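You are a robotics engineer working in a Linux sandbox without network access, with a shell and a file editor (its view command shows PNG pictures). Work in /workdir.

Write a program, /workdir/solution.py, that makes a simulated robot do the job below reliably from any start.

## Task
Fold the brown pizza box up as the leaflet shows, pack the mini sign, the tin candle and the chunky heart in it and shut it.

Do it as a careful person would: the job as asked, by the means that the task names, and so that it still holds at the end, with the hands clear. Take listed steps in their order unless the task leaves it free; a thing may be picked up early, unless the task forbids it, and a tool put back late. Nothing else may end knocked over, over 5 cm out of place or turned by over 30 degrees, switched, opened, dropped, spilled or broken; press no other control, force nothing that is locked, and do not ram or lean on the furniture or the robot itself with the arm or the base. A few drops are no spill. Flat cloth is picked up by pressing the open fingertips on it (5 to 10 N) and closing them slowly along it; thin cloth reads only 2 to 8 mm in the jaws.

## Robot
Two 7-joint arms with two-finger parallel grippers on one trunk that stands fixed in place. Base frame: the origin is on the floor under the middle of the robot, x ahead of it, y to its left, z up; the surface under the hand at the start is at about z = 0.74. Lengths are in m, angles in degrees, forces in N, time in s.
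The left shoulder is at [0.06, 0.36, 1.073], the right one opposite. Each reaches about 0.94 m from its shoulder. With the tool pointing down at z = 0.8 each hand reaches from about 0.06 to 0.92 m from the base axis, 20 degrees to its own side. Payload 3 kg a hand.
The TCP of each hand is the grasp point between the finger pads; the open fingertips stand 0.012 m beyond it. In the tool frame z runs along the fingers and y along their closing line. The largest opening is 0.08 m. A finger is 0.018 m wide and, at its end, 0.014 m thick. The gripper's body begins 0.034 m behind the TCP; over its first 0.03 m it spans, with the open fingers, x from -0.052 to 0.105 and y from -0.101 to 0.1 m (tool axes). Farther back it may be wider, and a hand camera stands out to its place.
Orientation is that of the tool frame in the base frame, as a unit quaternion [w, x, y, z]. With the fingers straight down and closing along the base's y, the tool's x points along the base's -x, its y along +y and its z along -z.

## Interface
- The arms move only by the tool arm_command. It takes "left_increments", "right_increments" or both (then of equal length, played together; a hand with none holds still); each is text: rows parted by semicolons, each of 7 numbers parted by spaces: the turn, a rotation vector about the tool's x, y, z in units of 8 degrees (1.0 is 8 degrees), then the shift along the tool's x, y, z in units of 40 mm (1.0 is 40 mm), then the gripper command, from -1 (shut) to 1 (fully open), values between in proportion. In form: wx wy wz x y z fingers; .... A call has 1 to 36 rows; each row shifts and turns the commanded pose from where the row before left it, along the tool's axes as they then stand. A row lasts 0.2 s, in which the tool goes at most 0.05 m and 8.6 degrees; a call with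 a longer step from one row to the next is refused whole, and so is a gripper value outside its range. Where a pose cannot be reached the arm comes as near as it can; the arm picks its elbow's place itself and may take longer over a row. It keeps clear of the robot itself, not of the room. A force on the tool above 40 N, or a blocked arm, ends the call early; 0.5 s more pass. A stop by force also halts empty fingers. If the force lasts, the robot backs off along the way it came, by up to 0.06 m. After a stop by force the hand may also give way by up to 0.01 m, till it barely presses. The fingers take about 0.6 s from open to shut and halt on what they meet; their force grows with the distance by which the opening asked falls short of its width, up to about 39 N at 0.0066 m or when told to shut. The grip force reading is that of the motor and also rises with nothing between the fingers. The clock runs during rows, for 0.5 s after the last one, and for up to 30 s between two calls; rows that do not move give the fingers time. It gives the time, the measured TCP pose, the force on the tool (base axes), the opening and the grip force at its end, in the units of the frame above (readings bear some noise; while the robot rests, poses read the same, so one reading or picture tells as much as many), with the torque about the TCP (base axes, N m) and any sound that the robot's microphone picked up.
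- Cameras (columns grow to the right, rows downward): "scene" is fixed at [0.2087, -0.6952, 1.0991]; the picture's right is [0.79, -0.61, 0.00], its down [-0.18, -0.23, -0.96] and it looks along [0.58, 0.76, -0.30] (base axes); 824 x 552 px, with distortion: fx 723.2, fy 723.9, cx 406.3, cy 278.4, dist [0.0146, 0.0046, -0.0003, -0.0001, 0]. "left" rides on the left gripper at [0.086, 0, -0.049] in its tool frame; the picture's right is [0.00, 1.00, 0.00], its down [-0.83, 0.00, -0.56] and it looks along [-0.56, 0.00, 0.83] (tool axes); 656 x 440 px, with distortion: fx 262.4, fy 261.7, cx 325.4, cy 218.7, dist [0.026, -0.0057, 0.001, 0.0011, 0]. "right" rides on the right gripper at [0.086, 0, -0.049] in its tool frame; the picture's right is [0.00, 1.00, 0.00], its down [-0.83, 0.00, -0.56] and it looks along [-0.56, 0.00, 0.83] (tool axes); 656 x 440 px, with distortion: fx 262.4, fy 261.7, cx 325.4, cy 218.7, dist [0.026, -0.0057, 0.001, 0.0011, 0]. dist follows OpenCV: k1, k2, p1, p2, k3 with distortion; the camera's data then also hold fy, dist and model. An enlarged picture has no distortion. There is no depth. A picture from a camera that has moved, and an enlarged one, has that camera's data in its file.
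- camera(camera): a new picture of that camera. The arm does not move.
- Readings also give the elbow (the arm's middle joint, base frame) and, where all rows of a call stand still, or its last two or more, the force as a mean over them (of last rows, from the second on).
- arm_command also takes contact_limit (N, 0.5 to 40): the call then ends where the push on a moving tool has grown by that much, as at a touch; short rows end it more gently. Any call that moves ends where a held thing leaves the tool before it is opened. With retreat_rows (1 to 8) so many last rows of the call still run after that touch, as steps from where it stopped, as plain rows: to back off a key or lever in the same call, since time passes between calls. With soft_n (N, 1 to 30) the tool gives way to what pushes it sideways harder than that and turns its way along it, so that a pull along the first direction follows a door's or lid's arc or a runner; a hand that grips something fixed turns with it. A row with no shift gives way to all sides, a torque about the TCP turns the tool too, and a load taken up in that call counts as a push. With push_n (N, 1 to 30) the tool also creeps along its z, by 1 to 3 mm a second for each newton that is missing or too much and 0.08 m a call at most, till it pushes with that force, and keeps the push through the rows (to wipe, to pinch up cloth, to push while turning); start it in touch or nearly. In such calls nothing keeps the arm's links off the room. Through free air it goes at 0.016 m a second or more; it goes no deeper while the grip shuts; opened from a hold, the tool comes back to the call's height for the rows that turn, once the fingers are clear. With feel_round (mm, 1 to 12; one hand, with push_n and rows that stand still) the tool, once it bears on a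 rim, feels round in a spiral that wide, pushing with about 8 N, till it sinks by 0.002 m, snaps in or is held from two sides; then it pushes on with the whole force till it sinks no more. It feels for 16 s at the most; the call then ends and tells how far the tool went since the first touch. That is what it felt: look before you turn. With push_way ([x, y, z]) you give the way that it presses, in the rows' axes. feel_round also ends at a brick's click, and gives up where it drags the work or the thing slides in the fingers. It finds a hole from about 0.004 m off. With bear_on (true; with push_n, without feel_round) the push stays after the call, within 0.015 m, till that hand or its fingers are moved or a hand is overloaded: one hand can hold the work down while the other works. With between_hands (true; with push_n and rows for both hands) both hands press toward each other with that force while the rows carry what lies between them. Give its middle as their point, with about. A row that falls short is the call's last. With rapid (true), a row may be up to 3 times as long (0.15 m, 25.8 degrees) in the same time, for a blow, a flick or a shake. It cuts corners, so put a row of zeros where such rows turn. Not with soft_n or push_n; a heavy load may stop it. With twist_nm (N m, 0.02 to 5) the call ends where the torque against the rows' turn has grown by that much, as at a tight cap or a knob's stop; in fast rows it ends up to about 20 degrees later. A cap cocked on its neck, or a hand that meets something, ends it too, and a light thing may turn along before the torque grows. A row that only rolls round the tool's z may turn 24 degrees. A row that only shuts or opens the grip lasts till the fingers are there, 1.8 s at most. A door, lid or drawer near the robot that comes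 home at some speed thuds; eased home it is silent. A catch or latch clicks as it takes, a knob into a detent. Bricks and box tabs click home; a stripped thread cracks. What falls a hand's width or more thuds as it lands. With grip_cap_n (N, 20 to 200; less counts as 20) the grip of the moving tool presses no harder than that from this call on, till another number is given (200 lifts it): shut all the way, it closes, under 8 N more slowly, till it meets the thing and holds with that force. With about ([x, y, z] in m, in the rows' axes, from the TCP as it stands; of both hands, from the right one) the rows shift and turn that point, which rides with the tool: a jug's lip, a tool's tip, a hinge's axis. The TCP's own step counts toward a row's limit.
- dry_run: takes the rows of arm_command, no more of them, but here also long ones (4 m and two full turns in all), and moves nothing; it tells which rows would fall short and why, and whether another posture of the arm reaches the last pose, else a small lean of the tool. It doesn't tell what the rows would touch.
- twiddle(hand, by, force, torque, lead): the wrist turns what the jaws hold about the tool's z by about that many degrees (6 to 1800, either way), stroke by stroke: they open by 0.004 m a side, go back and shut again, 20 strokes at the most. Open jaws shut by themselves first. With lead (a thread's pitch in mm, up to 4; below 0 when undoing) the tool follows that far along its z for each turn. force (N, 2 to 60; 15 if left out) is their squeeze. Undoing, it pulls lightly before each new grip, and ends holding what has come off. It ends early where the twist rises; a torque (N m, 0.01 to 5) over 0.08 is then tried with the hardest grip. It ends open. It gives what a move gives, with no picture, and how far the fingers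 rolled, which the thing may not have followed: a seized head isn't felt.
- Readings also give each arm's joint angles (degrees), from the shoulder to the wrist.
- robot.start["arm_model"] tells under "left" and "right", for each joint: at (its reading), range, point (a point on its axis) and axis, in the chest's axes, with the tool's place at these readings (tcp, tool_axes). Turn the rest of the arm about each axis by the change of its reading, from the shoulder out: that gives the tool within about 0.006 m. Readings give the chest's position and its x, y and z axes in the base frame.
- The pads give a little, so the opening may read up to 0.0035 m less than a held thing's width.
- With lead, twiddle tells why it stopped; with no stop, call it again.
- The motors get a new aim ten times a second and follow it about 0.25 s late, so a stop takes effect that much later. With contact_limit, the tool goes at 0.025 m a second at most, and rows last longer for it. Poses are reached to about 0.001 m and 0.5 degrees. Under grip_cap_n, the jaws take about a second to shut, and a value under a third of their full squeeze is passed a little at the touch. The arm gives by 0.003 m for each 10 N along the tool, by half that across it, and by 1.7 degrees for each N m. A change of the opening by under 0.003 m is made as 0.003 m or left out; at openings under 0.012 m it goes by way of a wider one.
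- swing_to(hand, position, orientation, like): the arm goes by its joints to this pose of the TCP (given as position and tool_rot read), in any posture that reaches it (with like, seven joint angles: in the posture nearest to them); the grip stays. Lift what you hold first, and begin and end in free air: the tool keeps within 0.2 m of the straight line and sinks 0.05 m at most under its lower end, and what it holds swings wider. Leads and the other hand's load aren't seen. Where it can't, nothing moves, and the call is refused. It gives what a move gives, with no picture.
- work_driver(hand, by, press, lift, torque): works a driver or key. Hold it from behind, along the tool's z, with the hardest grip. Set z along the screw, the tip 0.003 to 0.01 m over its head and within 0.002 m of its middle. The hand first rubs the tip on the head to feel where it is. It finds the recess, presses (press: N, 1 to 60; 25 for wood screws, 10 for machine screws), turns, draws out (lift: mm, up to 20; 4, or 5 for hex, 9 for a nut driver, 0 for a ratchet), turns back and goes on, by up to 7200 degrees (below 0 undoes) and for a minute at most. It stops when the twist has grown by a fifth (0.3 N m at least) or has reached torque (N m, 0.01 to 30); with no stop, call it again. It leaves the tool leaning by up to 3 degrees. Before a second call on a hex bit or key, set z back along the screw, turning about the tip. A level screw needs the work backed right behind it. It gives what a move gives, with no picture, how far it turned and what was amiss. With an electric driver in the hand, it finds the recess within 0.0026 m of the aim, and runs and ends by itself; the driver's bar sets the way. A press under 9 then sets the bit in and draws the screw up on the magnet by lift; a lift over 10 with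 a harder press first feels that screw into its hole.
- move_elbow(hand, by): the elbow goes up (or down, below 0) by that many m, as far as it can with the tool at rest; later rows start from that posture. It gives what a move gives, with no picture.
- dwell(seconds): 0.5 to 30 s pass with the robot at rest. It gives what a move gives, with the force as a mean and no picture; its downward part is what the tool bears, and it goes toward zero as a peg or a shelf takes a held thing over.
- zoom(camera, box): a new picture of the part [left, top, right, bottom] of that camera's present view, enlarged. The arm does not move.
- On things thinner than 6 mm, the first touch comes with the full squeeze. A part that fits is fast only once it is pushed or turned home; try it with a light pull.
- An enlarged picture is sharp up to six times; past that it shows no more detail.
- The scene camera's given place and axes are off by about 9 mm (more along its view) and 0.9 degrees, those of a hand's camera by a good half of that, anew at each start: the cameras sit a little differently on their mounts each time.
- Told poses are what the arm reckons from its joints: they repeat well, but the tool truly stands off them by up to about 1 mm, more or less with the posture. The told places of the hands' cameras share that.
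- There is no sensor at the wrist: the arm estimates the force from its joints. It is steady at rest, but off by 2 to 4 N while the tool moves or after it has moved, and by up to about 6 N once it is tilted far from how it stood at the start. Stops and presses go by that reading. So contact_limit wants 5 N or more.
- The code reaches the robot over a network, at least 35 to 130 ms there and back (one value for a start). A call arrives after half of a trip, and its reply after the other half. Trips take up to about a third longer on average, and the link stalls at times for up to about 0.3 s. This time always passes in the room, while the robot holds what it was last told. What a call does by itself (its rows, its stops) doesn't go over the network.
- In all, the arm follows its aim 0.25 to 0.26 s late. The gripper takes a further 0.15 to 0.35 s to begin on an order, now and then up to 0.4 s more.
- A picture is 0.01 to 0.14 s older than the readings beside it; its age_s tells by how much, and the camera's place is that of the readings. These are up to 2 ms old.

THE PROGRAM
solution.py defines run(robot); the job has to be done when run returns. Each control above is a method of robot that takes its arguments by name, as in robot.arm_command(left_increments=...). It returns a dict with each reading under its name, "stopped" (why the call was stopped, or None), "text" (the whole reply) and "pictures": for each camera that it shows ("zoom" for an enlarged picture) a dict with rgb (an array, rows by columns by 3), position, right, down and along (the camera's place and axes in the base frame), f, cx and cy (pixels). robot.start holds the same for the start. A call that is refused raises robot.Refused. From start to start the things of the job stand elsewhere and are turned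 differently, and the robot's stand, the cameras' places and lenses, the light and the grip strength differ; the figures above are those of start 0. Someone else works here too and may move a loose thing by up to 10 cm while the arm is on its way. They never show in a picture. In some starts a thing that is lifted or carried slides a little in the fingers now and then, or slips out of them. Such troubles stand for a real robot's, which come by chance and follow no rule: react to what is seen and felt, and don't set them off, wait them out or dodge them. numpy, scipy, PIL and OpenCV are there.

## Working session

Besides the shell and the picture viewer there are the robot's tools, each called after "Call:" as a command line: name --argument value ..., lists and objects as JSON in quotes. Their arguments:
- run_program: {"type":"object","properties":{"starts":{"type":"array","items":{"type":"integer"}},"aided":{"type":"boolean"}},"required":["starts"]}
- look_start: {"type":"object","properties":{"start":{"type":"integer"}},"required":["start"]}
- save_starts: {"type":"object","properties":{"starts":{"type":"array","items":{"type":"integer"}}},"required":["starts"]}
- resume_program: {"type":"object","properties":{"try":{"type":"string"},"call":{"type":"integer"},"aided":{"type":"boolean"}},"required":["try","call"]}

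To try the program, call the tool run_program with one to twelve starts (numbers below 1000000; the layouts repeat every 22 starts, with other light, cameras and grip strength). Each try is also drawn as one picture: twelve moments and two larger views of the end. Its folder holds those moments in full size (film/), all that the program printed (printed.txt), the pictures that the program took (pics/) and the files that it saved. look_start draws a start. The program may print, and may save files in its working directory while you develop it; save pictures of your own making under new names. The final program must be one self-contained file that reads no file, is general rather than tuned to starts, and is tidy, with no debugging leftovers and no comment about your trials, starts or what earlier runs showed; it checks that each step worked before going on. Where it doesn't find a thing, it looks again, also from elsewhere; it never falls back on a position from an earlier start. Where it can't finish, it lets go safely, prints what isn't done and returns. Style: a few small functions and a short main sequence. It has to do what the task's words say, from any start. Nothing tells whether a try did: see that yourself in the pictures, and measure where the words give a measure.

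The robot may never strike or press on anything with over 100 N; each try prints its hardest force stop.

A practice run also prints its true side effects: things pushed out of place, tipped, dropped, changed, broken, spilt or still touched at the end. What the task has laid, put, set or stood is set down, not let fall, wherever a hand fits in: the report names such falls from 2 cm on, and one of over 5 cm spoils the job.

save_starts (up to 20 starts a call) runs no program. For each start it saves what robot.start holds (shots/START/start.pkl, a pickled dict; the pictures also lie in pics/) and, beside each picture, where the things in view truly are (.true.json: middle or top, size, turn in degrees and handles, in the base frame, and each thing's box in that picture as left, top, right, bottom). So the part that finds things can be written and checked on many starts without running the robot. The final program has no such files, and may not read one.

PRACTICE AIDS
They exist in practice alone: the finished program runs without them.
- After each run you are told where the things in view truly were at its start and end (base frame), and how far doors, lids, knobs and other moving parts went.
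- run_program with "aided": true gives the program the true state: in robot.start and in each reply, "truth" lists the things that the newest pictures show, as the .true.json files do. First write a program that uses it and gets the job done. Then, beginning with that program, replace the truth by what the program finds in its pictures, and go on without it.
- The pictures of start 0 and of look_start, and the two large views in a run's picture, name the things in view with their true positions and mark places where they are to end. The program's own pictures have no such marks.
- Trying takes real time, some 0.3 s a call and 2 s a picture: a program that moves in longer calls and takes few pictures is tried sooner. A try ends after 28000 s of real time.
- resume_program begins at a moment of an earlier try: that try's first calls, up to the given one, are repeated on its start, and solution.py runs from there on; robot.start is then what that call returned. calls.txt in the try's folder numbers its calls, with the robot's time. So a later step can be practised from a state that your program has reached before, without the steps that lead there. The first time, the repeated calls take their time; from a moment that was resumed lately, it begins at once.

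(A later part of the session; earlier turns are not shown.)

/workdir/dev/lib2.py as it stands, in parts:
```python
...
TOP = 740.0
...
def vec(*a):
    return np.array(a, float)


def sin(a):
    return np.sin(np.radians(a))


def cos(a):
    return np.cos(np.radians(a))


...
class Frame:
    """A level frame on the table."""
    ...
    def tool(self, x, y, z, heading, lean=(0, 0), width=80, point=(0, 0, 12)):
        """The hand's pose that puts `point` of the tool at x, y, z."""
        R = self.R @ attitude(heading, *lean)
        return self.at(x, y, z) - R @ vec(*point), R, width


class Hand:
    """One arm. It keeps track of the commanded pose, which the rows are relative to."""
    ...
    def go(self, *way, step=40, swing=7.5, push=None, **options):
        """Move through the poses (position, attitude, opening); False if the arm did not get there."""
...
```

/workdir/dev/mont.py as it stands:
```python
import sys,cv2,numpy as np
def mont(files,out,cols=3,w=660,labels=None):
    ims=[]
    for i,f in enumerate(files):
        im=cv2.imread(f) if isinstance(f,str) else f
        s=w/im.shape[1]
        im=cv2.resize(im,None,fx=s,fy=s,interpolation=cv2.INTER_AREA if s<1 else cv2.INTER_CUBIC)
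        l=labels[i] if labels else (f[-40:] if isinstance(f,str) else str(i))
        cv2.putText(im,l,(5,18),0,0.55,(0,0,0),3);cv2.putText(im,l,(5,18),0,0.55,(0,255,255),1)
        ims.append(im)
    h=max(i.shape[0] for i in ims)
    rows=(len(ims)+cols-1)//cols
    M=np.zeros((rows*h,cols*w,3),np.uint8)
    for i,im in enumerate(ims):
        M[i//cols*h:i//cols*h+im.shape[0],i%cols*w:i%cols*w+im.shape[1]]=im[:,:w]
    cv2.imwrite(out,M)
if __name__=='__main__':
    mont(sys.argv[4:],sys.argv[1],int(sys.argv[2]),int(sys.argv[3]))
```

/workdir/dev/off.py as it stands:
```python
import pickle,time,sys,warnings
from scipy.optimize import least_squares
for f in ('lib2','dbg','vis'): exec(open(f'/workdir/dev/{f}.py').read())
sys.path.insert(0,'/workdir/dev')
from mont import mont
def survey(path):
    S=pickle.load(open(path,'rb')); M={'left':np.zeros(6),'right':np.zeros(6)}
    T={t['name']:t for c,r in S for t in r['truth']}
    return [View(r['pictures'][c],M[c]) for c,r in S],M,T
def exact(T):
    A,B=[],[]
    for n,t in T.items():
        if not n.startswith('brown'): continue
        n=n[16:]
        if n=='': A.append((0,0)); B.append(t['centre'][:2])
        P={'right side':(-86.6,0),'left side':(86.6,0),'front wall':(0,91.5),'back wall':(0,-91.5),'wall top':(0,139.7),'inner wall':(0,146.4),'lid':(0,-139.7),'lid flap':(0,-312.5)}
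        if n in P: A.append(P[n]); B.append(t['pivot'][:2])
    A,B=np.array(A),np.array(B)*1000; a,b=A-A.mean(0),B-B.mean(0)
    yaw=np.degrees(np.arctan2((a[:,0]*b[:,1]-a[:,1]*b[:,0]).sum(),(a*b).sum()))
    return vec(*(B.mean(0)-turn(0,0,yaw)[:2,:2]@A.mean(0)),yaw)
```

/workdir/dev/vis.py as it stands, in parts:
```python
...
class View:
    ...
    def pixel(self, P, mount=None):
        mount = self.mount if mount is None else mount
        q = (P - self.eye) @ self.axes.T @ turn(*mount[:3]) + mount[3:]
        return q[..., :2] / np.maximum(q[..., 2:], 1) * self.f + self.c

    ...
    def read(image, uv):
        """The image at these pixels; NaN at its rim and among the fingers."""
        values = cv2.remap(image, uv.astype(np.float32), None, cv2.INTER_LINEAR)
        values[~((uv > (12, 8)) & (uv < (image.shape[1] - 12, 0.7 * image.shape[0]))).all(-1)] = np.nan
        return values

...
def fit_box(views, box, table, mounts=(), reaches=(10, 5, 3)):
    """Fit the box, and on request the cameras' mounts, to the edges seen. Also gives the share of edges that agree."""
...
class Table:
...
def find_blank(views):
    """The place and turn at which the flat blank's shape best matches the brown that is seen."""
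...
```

View /workdir/dev/m1.jpg

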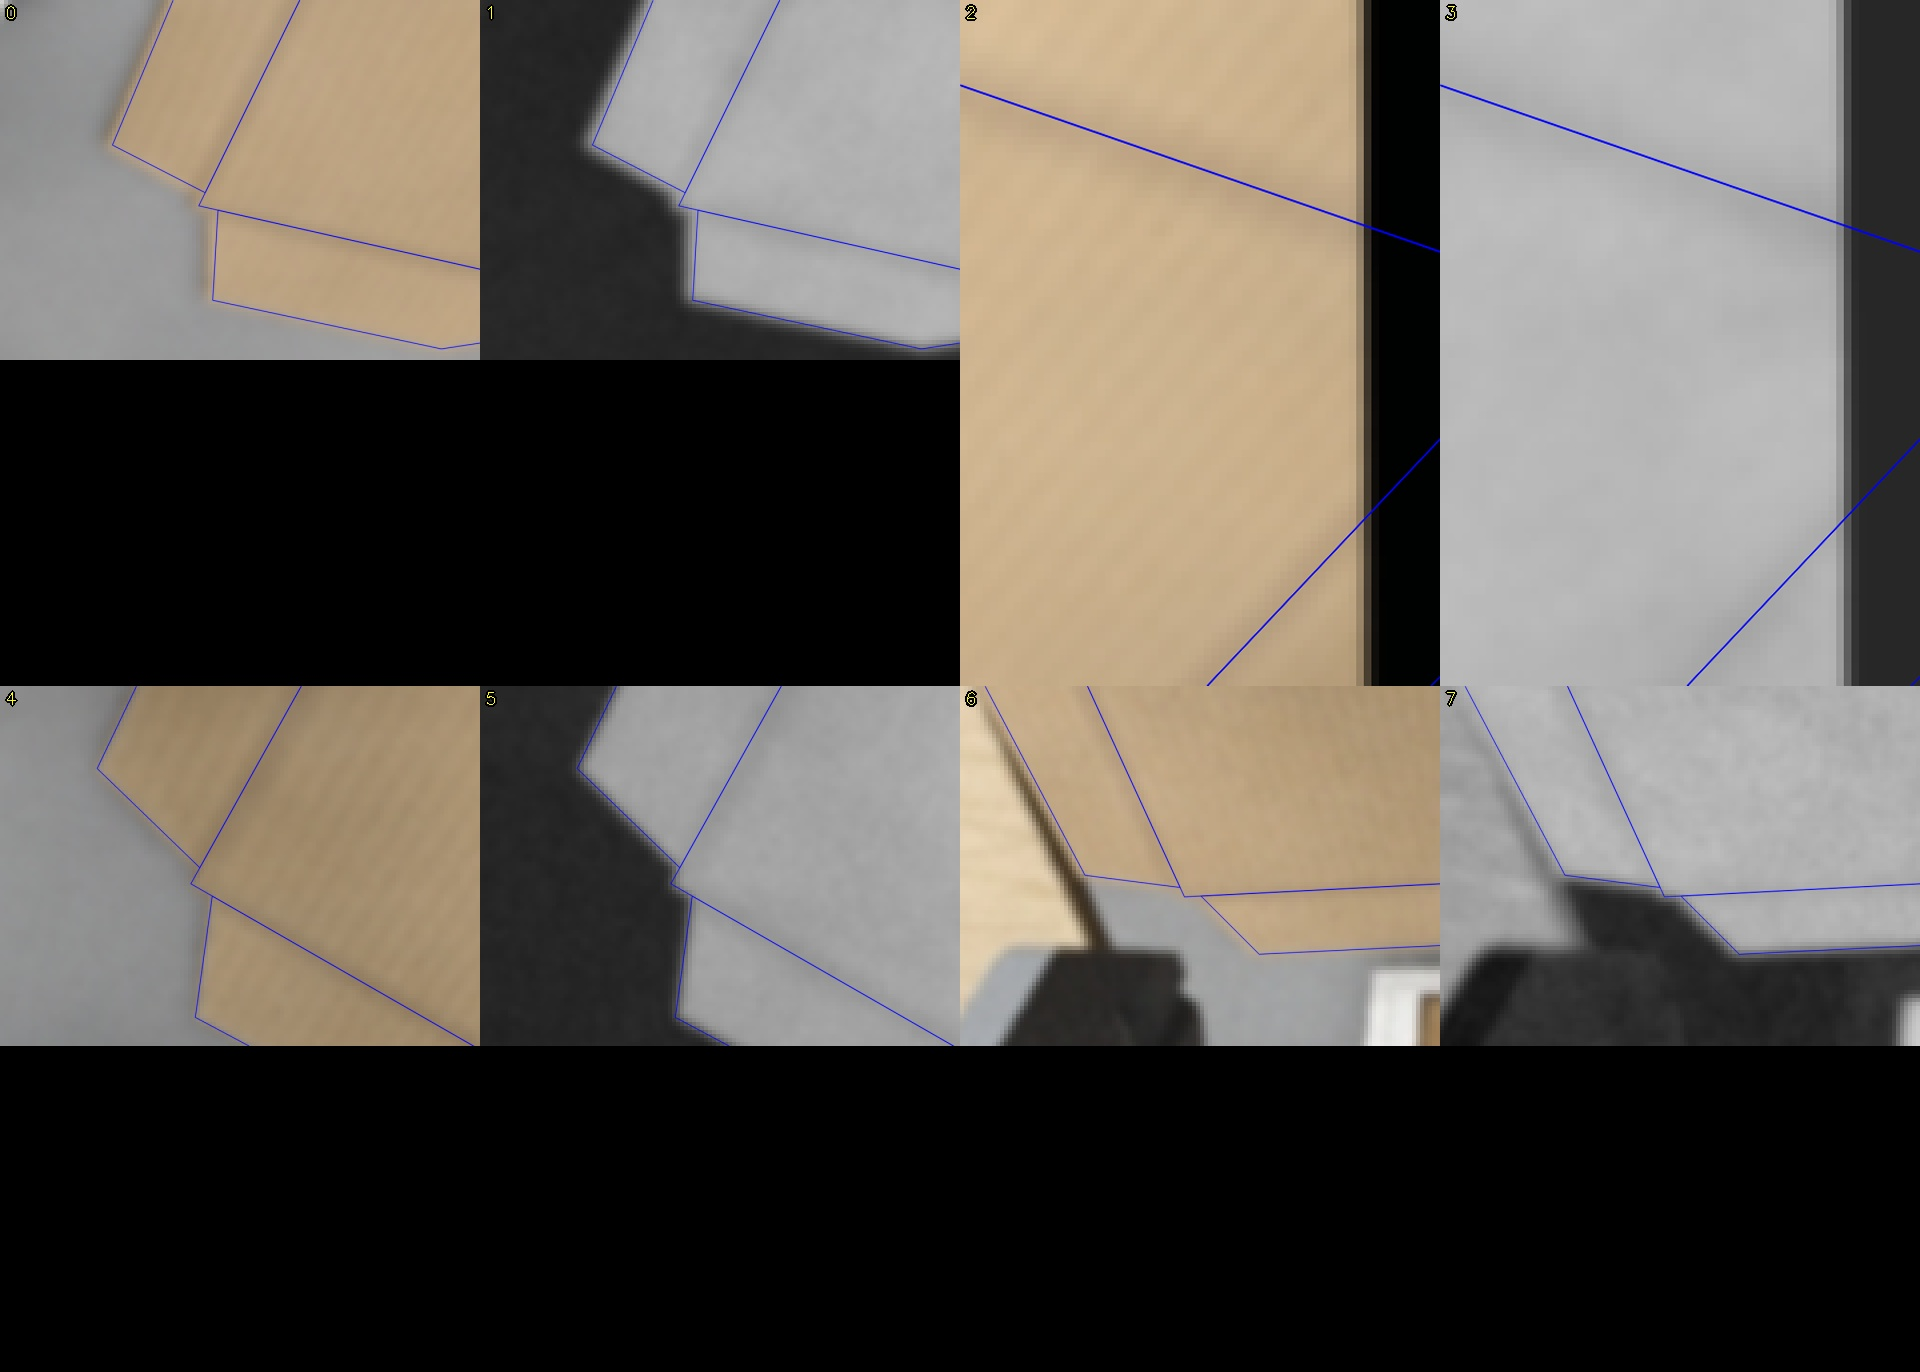

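```bash
cd /workdir
cat > dev/looks.txt <<'E'
import pickle
def run(robot):
    L,R=Hand(robot,'left'),Hand(robot,'right'); W=Frame(0,0,0); out=[]
    for h in (L,R): h.go((vec(*h.p[:2],TOP+260),None,80))
    for a,b in (((540,200,240,180),(540,-110,240,180)),((560,270,220,90),(560,-200,220,270))):
        L.go(W.tool(*a)); R.go(W.tool(*b))
        for c in ('left','right'):
            r=robot.camera(camera=c); out.append((c,r))
    pickle.dump([(c,dict(r)) for c,r in out],open('survey.pkl','wb'))
E
sh dev/mk < dev/looks.txt
```

```text
(no output)
```

Call:
resume_program --try "044_start6" --call 22 --aided true

```text
start 6: the program ran to its end; ended at 46 s after 10 calls; force stops 0; side effects: none; picture: runs/082_start6/film.png
truly, at the start (base frame, m): brown pizza box middle [0.574, 0.095, 0.741], turned -177.0 degrees; mini sign middle [0.618, -0.327, 0.751], turned -92.0 degrees; brown pizza box inside top [0.574, 0.094, 0.743], turned -177.0 degrees; tin candle middle [0.844, -0.317, 0.756], turned -105.0 degrees; chunky heart middle [0.659, 0.348, 0.75], turned 83.0 degrees; brown pizza box front wall middle [0.567, 0.211, 0.741], turned to -0.0 degrees (shut 90.0, open 0.0); brown pizza box wall top middle [0.566, 0.238, 0.741], turned to -0.0 degrees (shut 90.0, open 0.0); brown pizza box inner wall middle [0.564, 0.265, 0.741], turned to 0.0 degrees (shut 90.0, open 0.0); brown pizza box left front ear middle [0.678, 0.219, 0.741], turned to -0.0 degrees (shut 90.0, open 0.0); brown pizza box left side middle [0.684, 0.102, 0.741], turned to 0.0 degrees (shut 90.0, open 0.0); brown pizza box right front ear middle [0.457, 0.206, 0.741], turned to -0.0 degrees (shut 90.0, open 0.0); brown pizza box right lid wing middle [0.486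, -0.139, 0.741], turned to 0.0 degrees (shut 90.0, open 0.0); brown pizza box right side middle [0.463, 0.089, 0.741], turned to -0.0 degrees (shut 90.0, open 0.0); brown pizza box lid flap middle [0.593, -0.236, 0.741], turned to 0.0 degrees (shut 90.0, open 0.0); brown pizza box lid middle [0.587, -0.131, 0.741], turned to 0.0 degrees (shut 90.0, open 0.0); brown pizza box back wall middle [0.58, -0.02, 0.741], turned to -0.0 degrees (shut 90.0, open 0.0)
truly, at the end (base frame, m): brown pizza box middle [0.553, 0.099, 0.742], turned 179.0 degrees; mini sign middle [0.618, -0.327, 0.751], turned -92.0 degrees; brown pizza box inside top [0.553, 0.098, 0.743], turned 179.0 degrees; tin candle middle [0.844, -0.317, 0.756], turned -105.0 degrees; chunky heart middle [0.659, 0.348, 0.75], turned 83.0 degrees; brown pizza box inner wall middle [0.558, 0.269, 0.742], turned to -0.0 degrees (shut 90.0, open 0.0); brown pizza box wall top middle [0.557, 0.242, 0.742], turned to -0.0 degrees (shut 90.0, open 0.0); brown pizza box lid flap middle [0.545, -0.233, 0.742], turned to 0.3 degrees (shut 90.0, open 0.0); brown pizza box front wall middle [0.556, 0.215, 0.742], turned to 0.0 degrees (shut 90.0, open 0.0); brown pizza box lid middle [0.548, -0.127, 0.741], turned to 0.0 degrees (shut 90.0, open 0.0); brown pizza box left lid wing middle [0.648, -0.133, 0.742], turned to 0.3 degrees (shut 90.0, open 0.0); brown pizza box left front ear middle [0.667, 0.214, 0.742], turned to 0.0 degrees (shut 90.0, open 0.0); brown pizza box right front ear middle [0.446, 0.219, 0.742], turned to 0.0 degrees (shut 90.0, open 0.0); brown pizza box right lid wing middle [0.447, -0.128, 0.742], turned to 0.6 degrees (shut 90.0, open 0.0); brown pizza box back wall middle [0.551, -0.016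, 0.742], turned to -0.0 degrees (shut 90.0, open 0.0); brown pizza box left side middle [0.664, 0.097, 0.742], turned to 0.1 degrees (shut 90.0, open 0.0)
truly, parts that move: brown pizza box front wall turns from 90 (shut) to 0 (open) degrees: -0 at the start, -0 to -0 on the way, 0 at the end; brown pizza box wall top turns from 90 (shut) to 0 (open) degrees: -0 at the start, -0 to -0 on the way, -0 at the end; brown pizza box inner wall turns from 90 (shut) to 0 (open) degrees: 0 at the start, 0 to 0 on the way, -0 at the end; brown pizza box left front ear turns from 90 (shut) to 0 (open) degrees: -0 at the start, -0 to -0 on the way, 0 at the end; brown pizza box left side turns from 90 (shut) to 0 (open) degrees: 0 at the start, 0 to 0.1 on the way, 0.1 at the end; brown pizza box right front ear turns from 90 (shut) to 0 (open) degrees: -0 at the start, -0 to -0 on the way, 0 at the end; brown pizza box right lid wing turns from 90 (shut) to 0 (open) degrees: 0 at the start, 0 to 0.6 on the way, 0.6 at the end; brown pizza box right side turns from 90 (shut) to 0 (open) degrees: -0 at the start, -0 to 0.3 on the way, 0.3 at the end
```

Call:
resume_program --try "052_start6" --call 62 --aided true

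```text
start 6: the program ran to its end; ended at 113 s after 10 calls; force stops 0; side effects: none; picture: runs/083_start6/film.png
truly, at the start (base frame, m): brown pizza box middle [0.574, 0.095, 0.741], turned -177.0 degrees; mini sign middle [0.618, -0.327, 0.751], turned -92.0 degrees; brown pizza box inside top [0.574, 0.094, 0.743], turned -177.0 degrees; tin candle middle [0.844, -0.317, 0.756], turned -105.0 degrees; chunky heart middle [0.659, 0.348, 0.75], turned 83.0 degrees; brown pizza box front wall middle [0.567, 0.211, 0.741], turned to -0.0 degrees (shut 90.0, open 0.0); brown pizza box wall top middle [0.566, 0.238, 0.741], turned to -0.0 degrees (shut 90.0, open 0.0); brown pizza box inner wall middle [0.564, 0.265, 0.741], turned to 0.0 degrees (shut 90.0, open 0.0); brown pizza box left front ear middle [0.678, 0.219, 0.741], turned to -0.0 degrees (shut 90.0, open 0.0); brown pizza box left side middle [0.684, 0.102, 0.741], turned to 0.0 degrees (shut 90.0, open 0.0); brown pizza box right front ear middle [0.457, 0.206, 0.741], turned to -0.0 degrees (shut 90.0, open 0.0); brown pizza box right lid wing middle [0.486, -0.139, 0.741], turned to 0.0 degrees (shut 90.0, open 0.0); brown pizza box right side middle [0.463, 0.089, 0.741], turned to -0.0 degrees (shut 90.0, open 0.0); brown pizza box lid flap middle [0.593, -0.236, 0.741], turned to 0.0 degrees (shut 90.0, open 0.0); brown pizza box lid middle [0.587, -0.131, 0.741], turned to 0.0 degrees (shut 90.0, open 0.0); brown pizza box back wall middle [0.58, -0.02, 0.741], turned to -0.0 degrees (shut 90.0, open 0.0)
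truly, at the end (base frame, m): brown pizza box middle [0.551, 0.1, 0.741], turned -179.0 degrees; mini sign middle [0.618, -0.327, 0.751], turned -92.0 degrees; brown pizza box inside top [0.551, 0.099, 0.743], turned -179.0 degrees; tin candle middle [0.844, -0.317, 0.756], turned -105.0 degrees; chunky heart middle [0.659, 0.348, 0.75], turned 83.0 degrees; brown pizza box inner wall middle [0.549, 0.27, 0.742], turned to -0.0 degrees (shut 90.0, open 0.0); brown pizza box wall top middle [0.549, 0.243, 0.742], turned to -0.0 degrees (shut 90.0, open 0.0); brown pizza box left front ear middle [0.648, 0.218, 0.763], turned to -13.1 degrees (shut 90.0, open 0.0); brown pizza box lid flap middle [0.556, -0.232, 0.742], turned to 0.2 degrees (shut 90.0, open 0.0); brown pizza box front wall middle [0.549, 0.216, 0.742], turned to 0.1 degrees (shut 90.0, open 0.0); brown pizza box right front ear middle [0.452, 0.216, 0.763], turned to -10.6 degrees (shut 90.0, open 0.0); brown pizza box lid middle [0.554, -0.126, 0.742], turned to -0.1 degrees (shut 90.0, open 0.0); brown pizza box left lid wing middle [0.655, -0.128, 0.742], turned to 0.3 degrees (shut 90.0, open 0.0); brown pizza box right lid wing middle [0.453, -0.131, 0.742], turned to 0.6 degrees (shut 90.0, open 0.0); brown pizza box left side middle [0.643, 0.102, 0.765], turned to 75.9 degrees (shut 90.0, open 0.0); brown pizza box right side middle [0.458, 0.099, 0.765], turned to 75.4 degrees (shut 90.0, open 0.0)
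truly, parts that move: brown pizza box front wall turns from 90 (shut) to 0 (open) degrees: -0 at the start, -0 to 0.1 on the way, 0.1 at the end; brown pizza box wall top turns from 90 (shut) to 0 (open) degrees: -0 at the start, -0 to -0 on the way, -0 at the end; brown pizza box inner wall turns from 90 (shut) to 0 (open) degrees: 0 at the start, 0 to 0 on the way, -0 at the end; brown pizza box left front ear turns from 90 (shut) to 0 (open) degrees: -0 at the start, -26 to -0 on the way, -13.1 at the end; brown pizza box left side turns from 90 (shut) to 0 (open) degrees: 0 at the start, 0 to 146.7 on the way, 75.9 at the end; brown pizza box right front ear turns from 90 (shut) to 0 (open) degrees: -0 at the start, -25.2 to -0 on the way, -10.6 at the end; brown pizza box right lid wing turns from 90 (shut) to 0 (open) degrees: 0 at the start, 0 to 0.6 on the way, 0.6 at the end; brown pizza box right side turns from 90 (shut) to 0 (open) degrees: -0 at the start, -0 to 146.3 on the way, 75.4 at the end
```

Call:
resume_program --try "078_start6" --call 287 --aided true

```text
start 6: the program ran to its end; ended at 450 s after 10 calls; force stops 0; side effects: none; picture: runs/084_start6/film.png
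truly, at the start (base frame, m): brown pizza box middle [0.574, 0.095, 0.741], turned -177.0 degrees; mini sign middle [0.618, -0.327, 0.751], turned -92.0 degrees; brown pizza box inside top [0.574, 0.094, 0.743], turned -177.0 degrees; tin candle middle [0.844, -0.317, 0.756], turned -105.0 degrees; chunky heart middle [0.659, 0.348, 0.75], turned 83.0 degrees; brown pizza box front wall middle [0.567, 0.211, 0.741], turned to -0.0 degrees (shut 90.0, open 0.0); brown pizza box wall top middle [0.566, 0.238, 0.741], turned to -0.0 degrees (shut 90.0, open 0.0); brown pizza box inner wall middle [0.564, 0.265, 0.741], turned to 0.0 degrees (shut 90.0, open 0.0); brown pizza box left front ear middle [0.678, 0.219, 0.741], turned to -0.0 degrees (shut 90.0, open 0.0); brown pizza box left side middle [0.684, 0.102, 0.741], turned to 0.0 degrees (shut 90.0, open 0.0); brown pizza box right front ear middle [0.457, 0.206, 0.741], turned to -0.0 degrees (shut 90.0, open 0.0); brown pizza box right lid wing middle [0.486, -0.139, 0.741], turned to 0.0 degrees (shut 90.0, open 0.0); brown pizza box right side middle [0.463, 0.089, 0.741], turned to -0.0 degrees (shut 90.0, open 0.0); brown pizza box lid flap middle [0.593, -0.236, 0.741], turned to 0.0 degrees (shut 90.0, open 0.0); brown pizza box lid middle [0.587, -0.131, 0.741], turned to 0.0 degrees (shut 90.0, open 0.0); brown pizza box back wall middle [0.58, -0.02, 0.741], turned to -0.0 degrees (shut 90.0, open 0.0)
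truly, at the end (base frame, m): brown pizza box middle [0.549, 0.101, 0.741], turned 175.0 degrees; mini sign middle [0.618, -0.327, 0.751], turned -92.0 degrees; brown pizza box inside top [0.549, 0.099, 0.743], turned 175.0 degrees; tin candle middle [0.844, -0.317, 0.756], turned -105.0 degrees; chunky heart middle [0.659, 0.348, 0.75], turned 83.0 degrees; brown pizza box lid flap middle [0.534, -0.087, 0.937], turned to 86.9 degrees (shut 90.0, open 0.0); brown pizza box lid middle [0.536, -0.065, 0.85], turned to 22.1 degrees (shut 90.0, open 0.0); brown pizza box left lid wing middle [0.633, -0.064, 0.859], turned to 41.2 degrees (shut 90.0, open 0.0); brown pizza box wall top middle [0.556, 0.189, 0.79], turned to 90.0 degrees (shut 90.0, open 0.0); brown pizza box front wall middle [0.557, 0.192, 0.766], turned to 89.4 degrees (shut 90.0, open 0.0); brown pizza box inner wall middle [0.556, 0.185, 0.766], turned to 89.2 degrees (shut 90.0, open 0.0); brown pizza box right lid wing middle [0.44, -0.049, 0.859], turned to 38.8 degrees (shut 90.0, open 0.0); brown pizza box right side middle [0.463, 0.108, 0.766], turned to 89.2 degrees (shut 90.0, open 0.0); brown pizza box left side middle [0.636, 0.094, 0.766], turned to 89.2 degrees (shut 90.0, open 0.0); brown pizza box back wall middle [0.541, -0.009, 0.757], turned to 41.1 degrees (shut 90.0, open 0.0); brown pizza box left back ear middle [0.602, 0.008, 0.766], turned to 90.5 degrees (shut 90.0, open 0.0)
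truly, parts that move: brown pizza box front wall turns from 90 (shut) to 0 (open) degrees: -0 at the start, -0 to 89.4 on the way, 89.4 at the end; brown pizza box wall top turns from 90 (shut) to 0 (open) degrees: -0 at the start, -0 to 90 on the way, 90 at the end; brown pizza box inner wall turns from 90 (shut) to 0 (open) degrees: 0 at the start, 0 to 89.2 on the way, 89.2 at the end; brown pizza box left front ear turns from 90 (shut) to 0 (open) degrees: -0 at the start, -0 to 89.6 on the way, 89.6 at the end; brown pizza box left side turns from 90 (shut) to 0 (open) degrees: 0 at the start, 0 to 89.2 on the way, 89.2 at the end; brown pizza box right front ear turns from 90 (shut) to 0 (open) degrees: -0 at the start, -0 to 89.6 on the way, 89.6 at the end; brown pizza box right lid wing turns from 90 (shut) to 0 (open) degrees: 0 at the start, 0 to 38.8 on the way, 38.8 at the end; brown pizza box right side turns from 90 (shut) to 0 (open) degrees: -0 at the start, -0 to 89.2 on the way, 89.2 at the end
```

```bash
cd /workdir; python3 - <<'E'
exec(open('/workdir/dev/off.py').read())
ims=[]
for r in ('083','084'):
    V,M,T=survey(f'runs/{r}_start6/survey.pkl')
    ims+=[np.clip(v.rgb*150,0,255).astype(np.uint8)[:330,:,::-1].copy() for v in V]
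mont(ims,'dev/m1.jpg',2,760)
E
```

```text
(no output)
```

View /workdir/dev/m1.jpg

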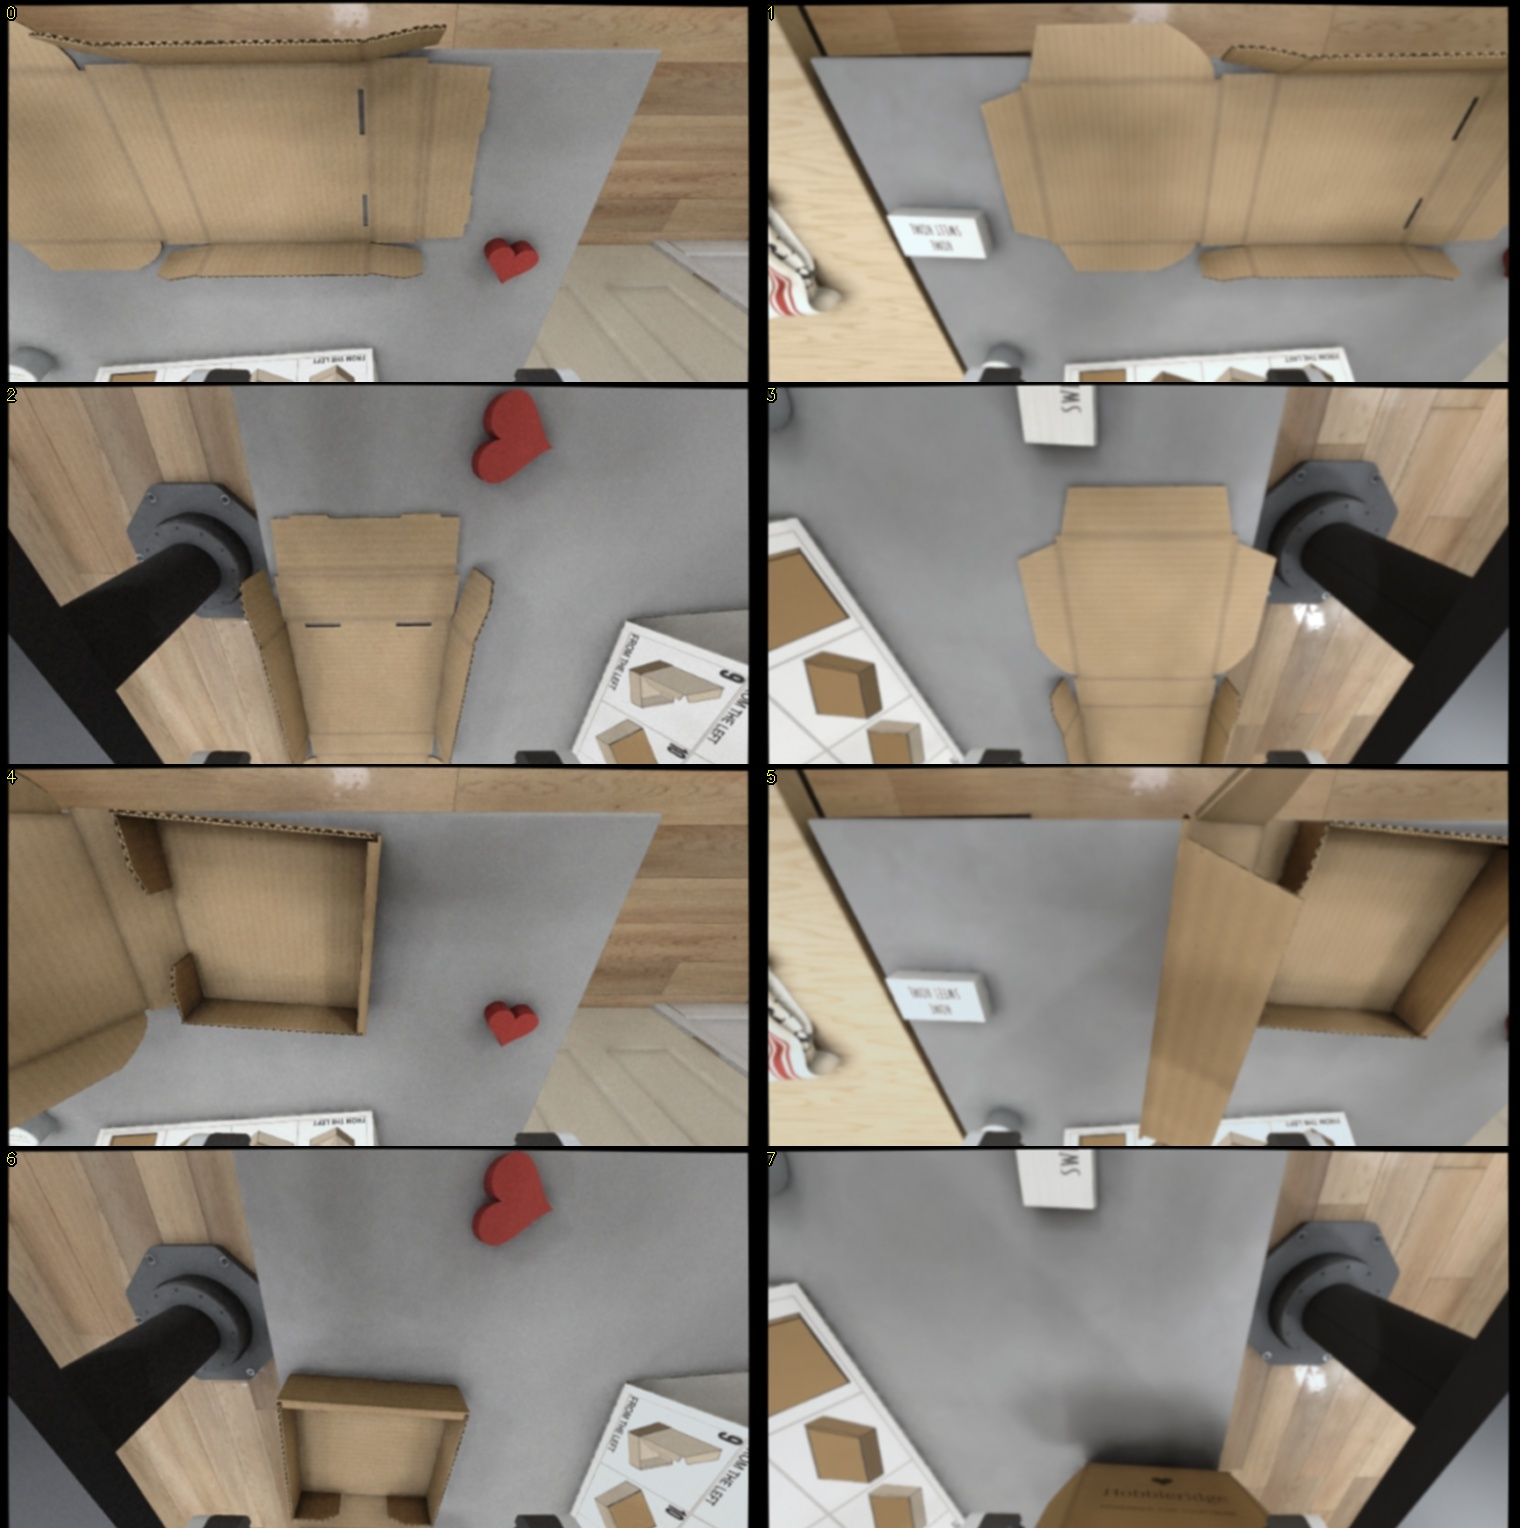

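```bash
cd /workdir; python3 - <<'E'
exec(open('/workdir/dev/off.py').read())
ims=[]
for r,i in (('082_start6',2),('081_start2',2),('081_start15',2),('081_start19',2),('081_start13',2),('081_start4',2)):
    V,M,T=survey(f'runs/{r}/survey.pkl')
    s,*p=find_blank(V); B,ag=fit_box(V,Box(*p),Table(560,-420,400),list(M.values()),(14,10,6,4))
    t=T['chunky heart']; F=Frame(*vec(*t['centre'][:2])*1000,t['yaw'])
    X,Y=np.meshgrid(np.arange(-40,40,0.2),np.arange(-40,40,0.2)); P=np.stack([X,Y,0*X+20],-1)@F.R.T+F.o
    v=min(V,key=lambda v:np.linalg.norm(v.eye-F.o)+1e3*np.isnan(v.read(v.light,v.pixel(P))).any())
    im=np.clip(np.nan_to_num(v.read(v.rgb,v.pixel(P)))*150,0,255).astype(np.uint8)[:,:,::-1].copy()
    a=np.linspace(0,2*np.pi,60); hx=16*np.sin(a)**3; hy=13*np.cos(a)-5*np.cos(2*a)-2*np.cos(3*a)-np.cos(4*a)
    im[::50,::4]=255; im[::4,::50]=255
    cv2.polylines(im,[np.round((np.c_[hx*56/32,(hy+2.5)*51/29]+40)/0.2).astype(np.int32)],True,(255,0,0),1)
    ims.append(im)
mont(ims,'dev/m1.jpg',3,400)
E
```

```text
(no output)
```

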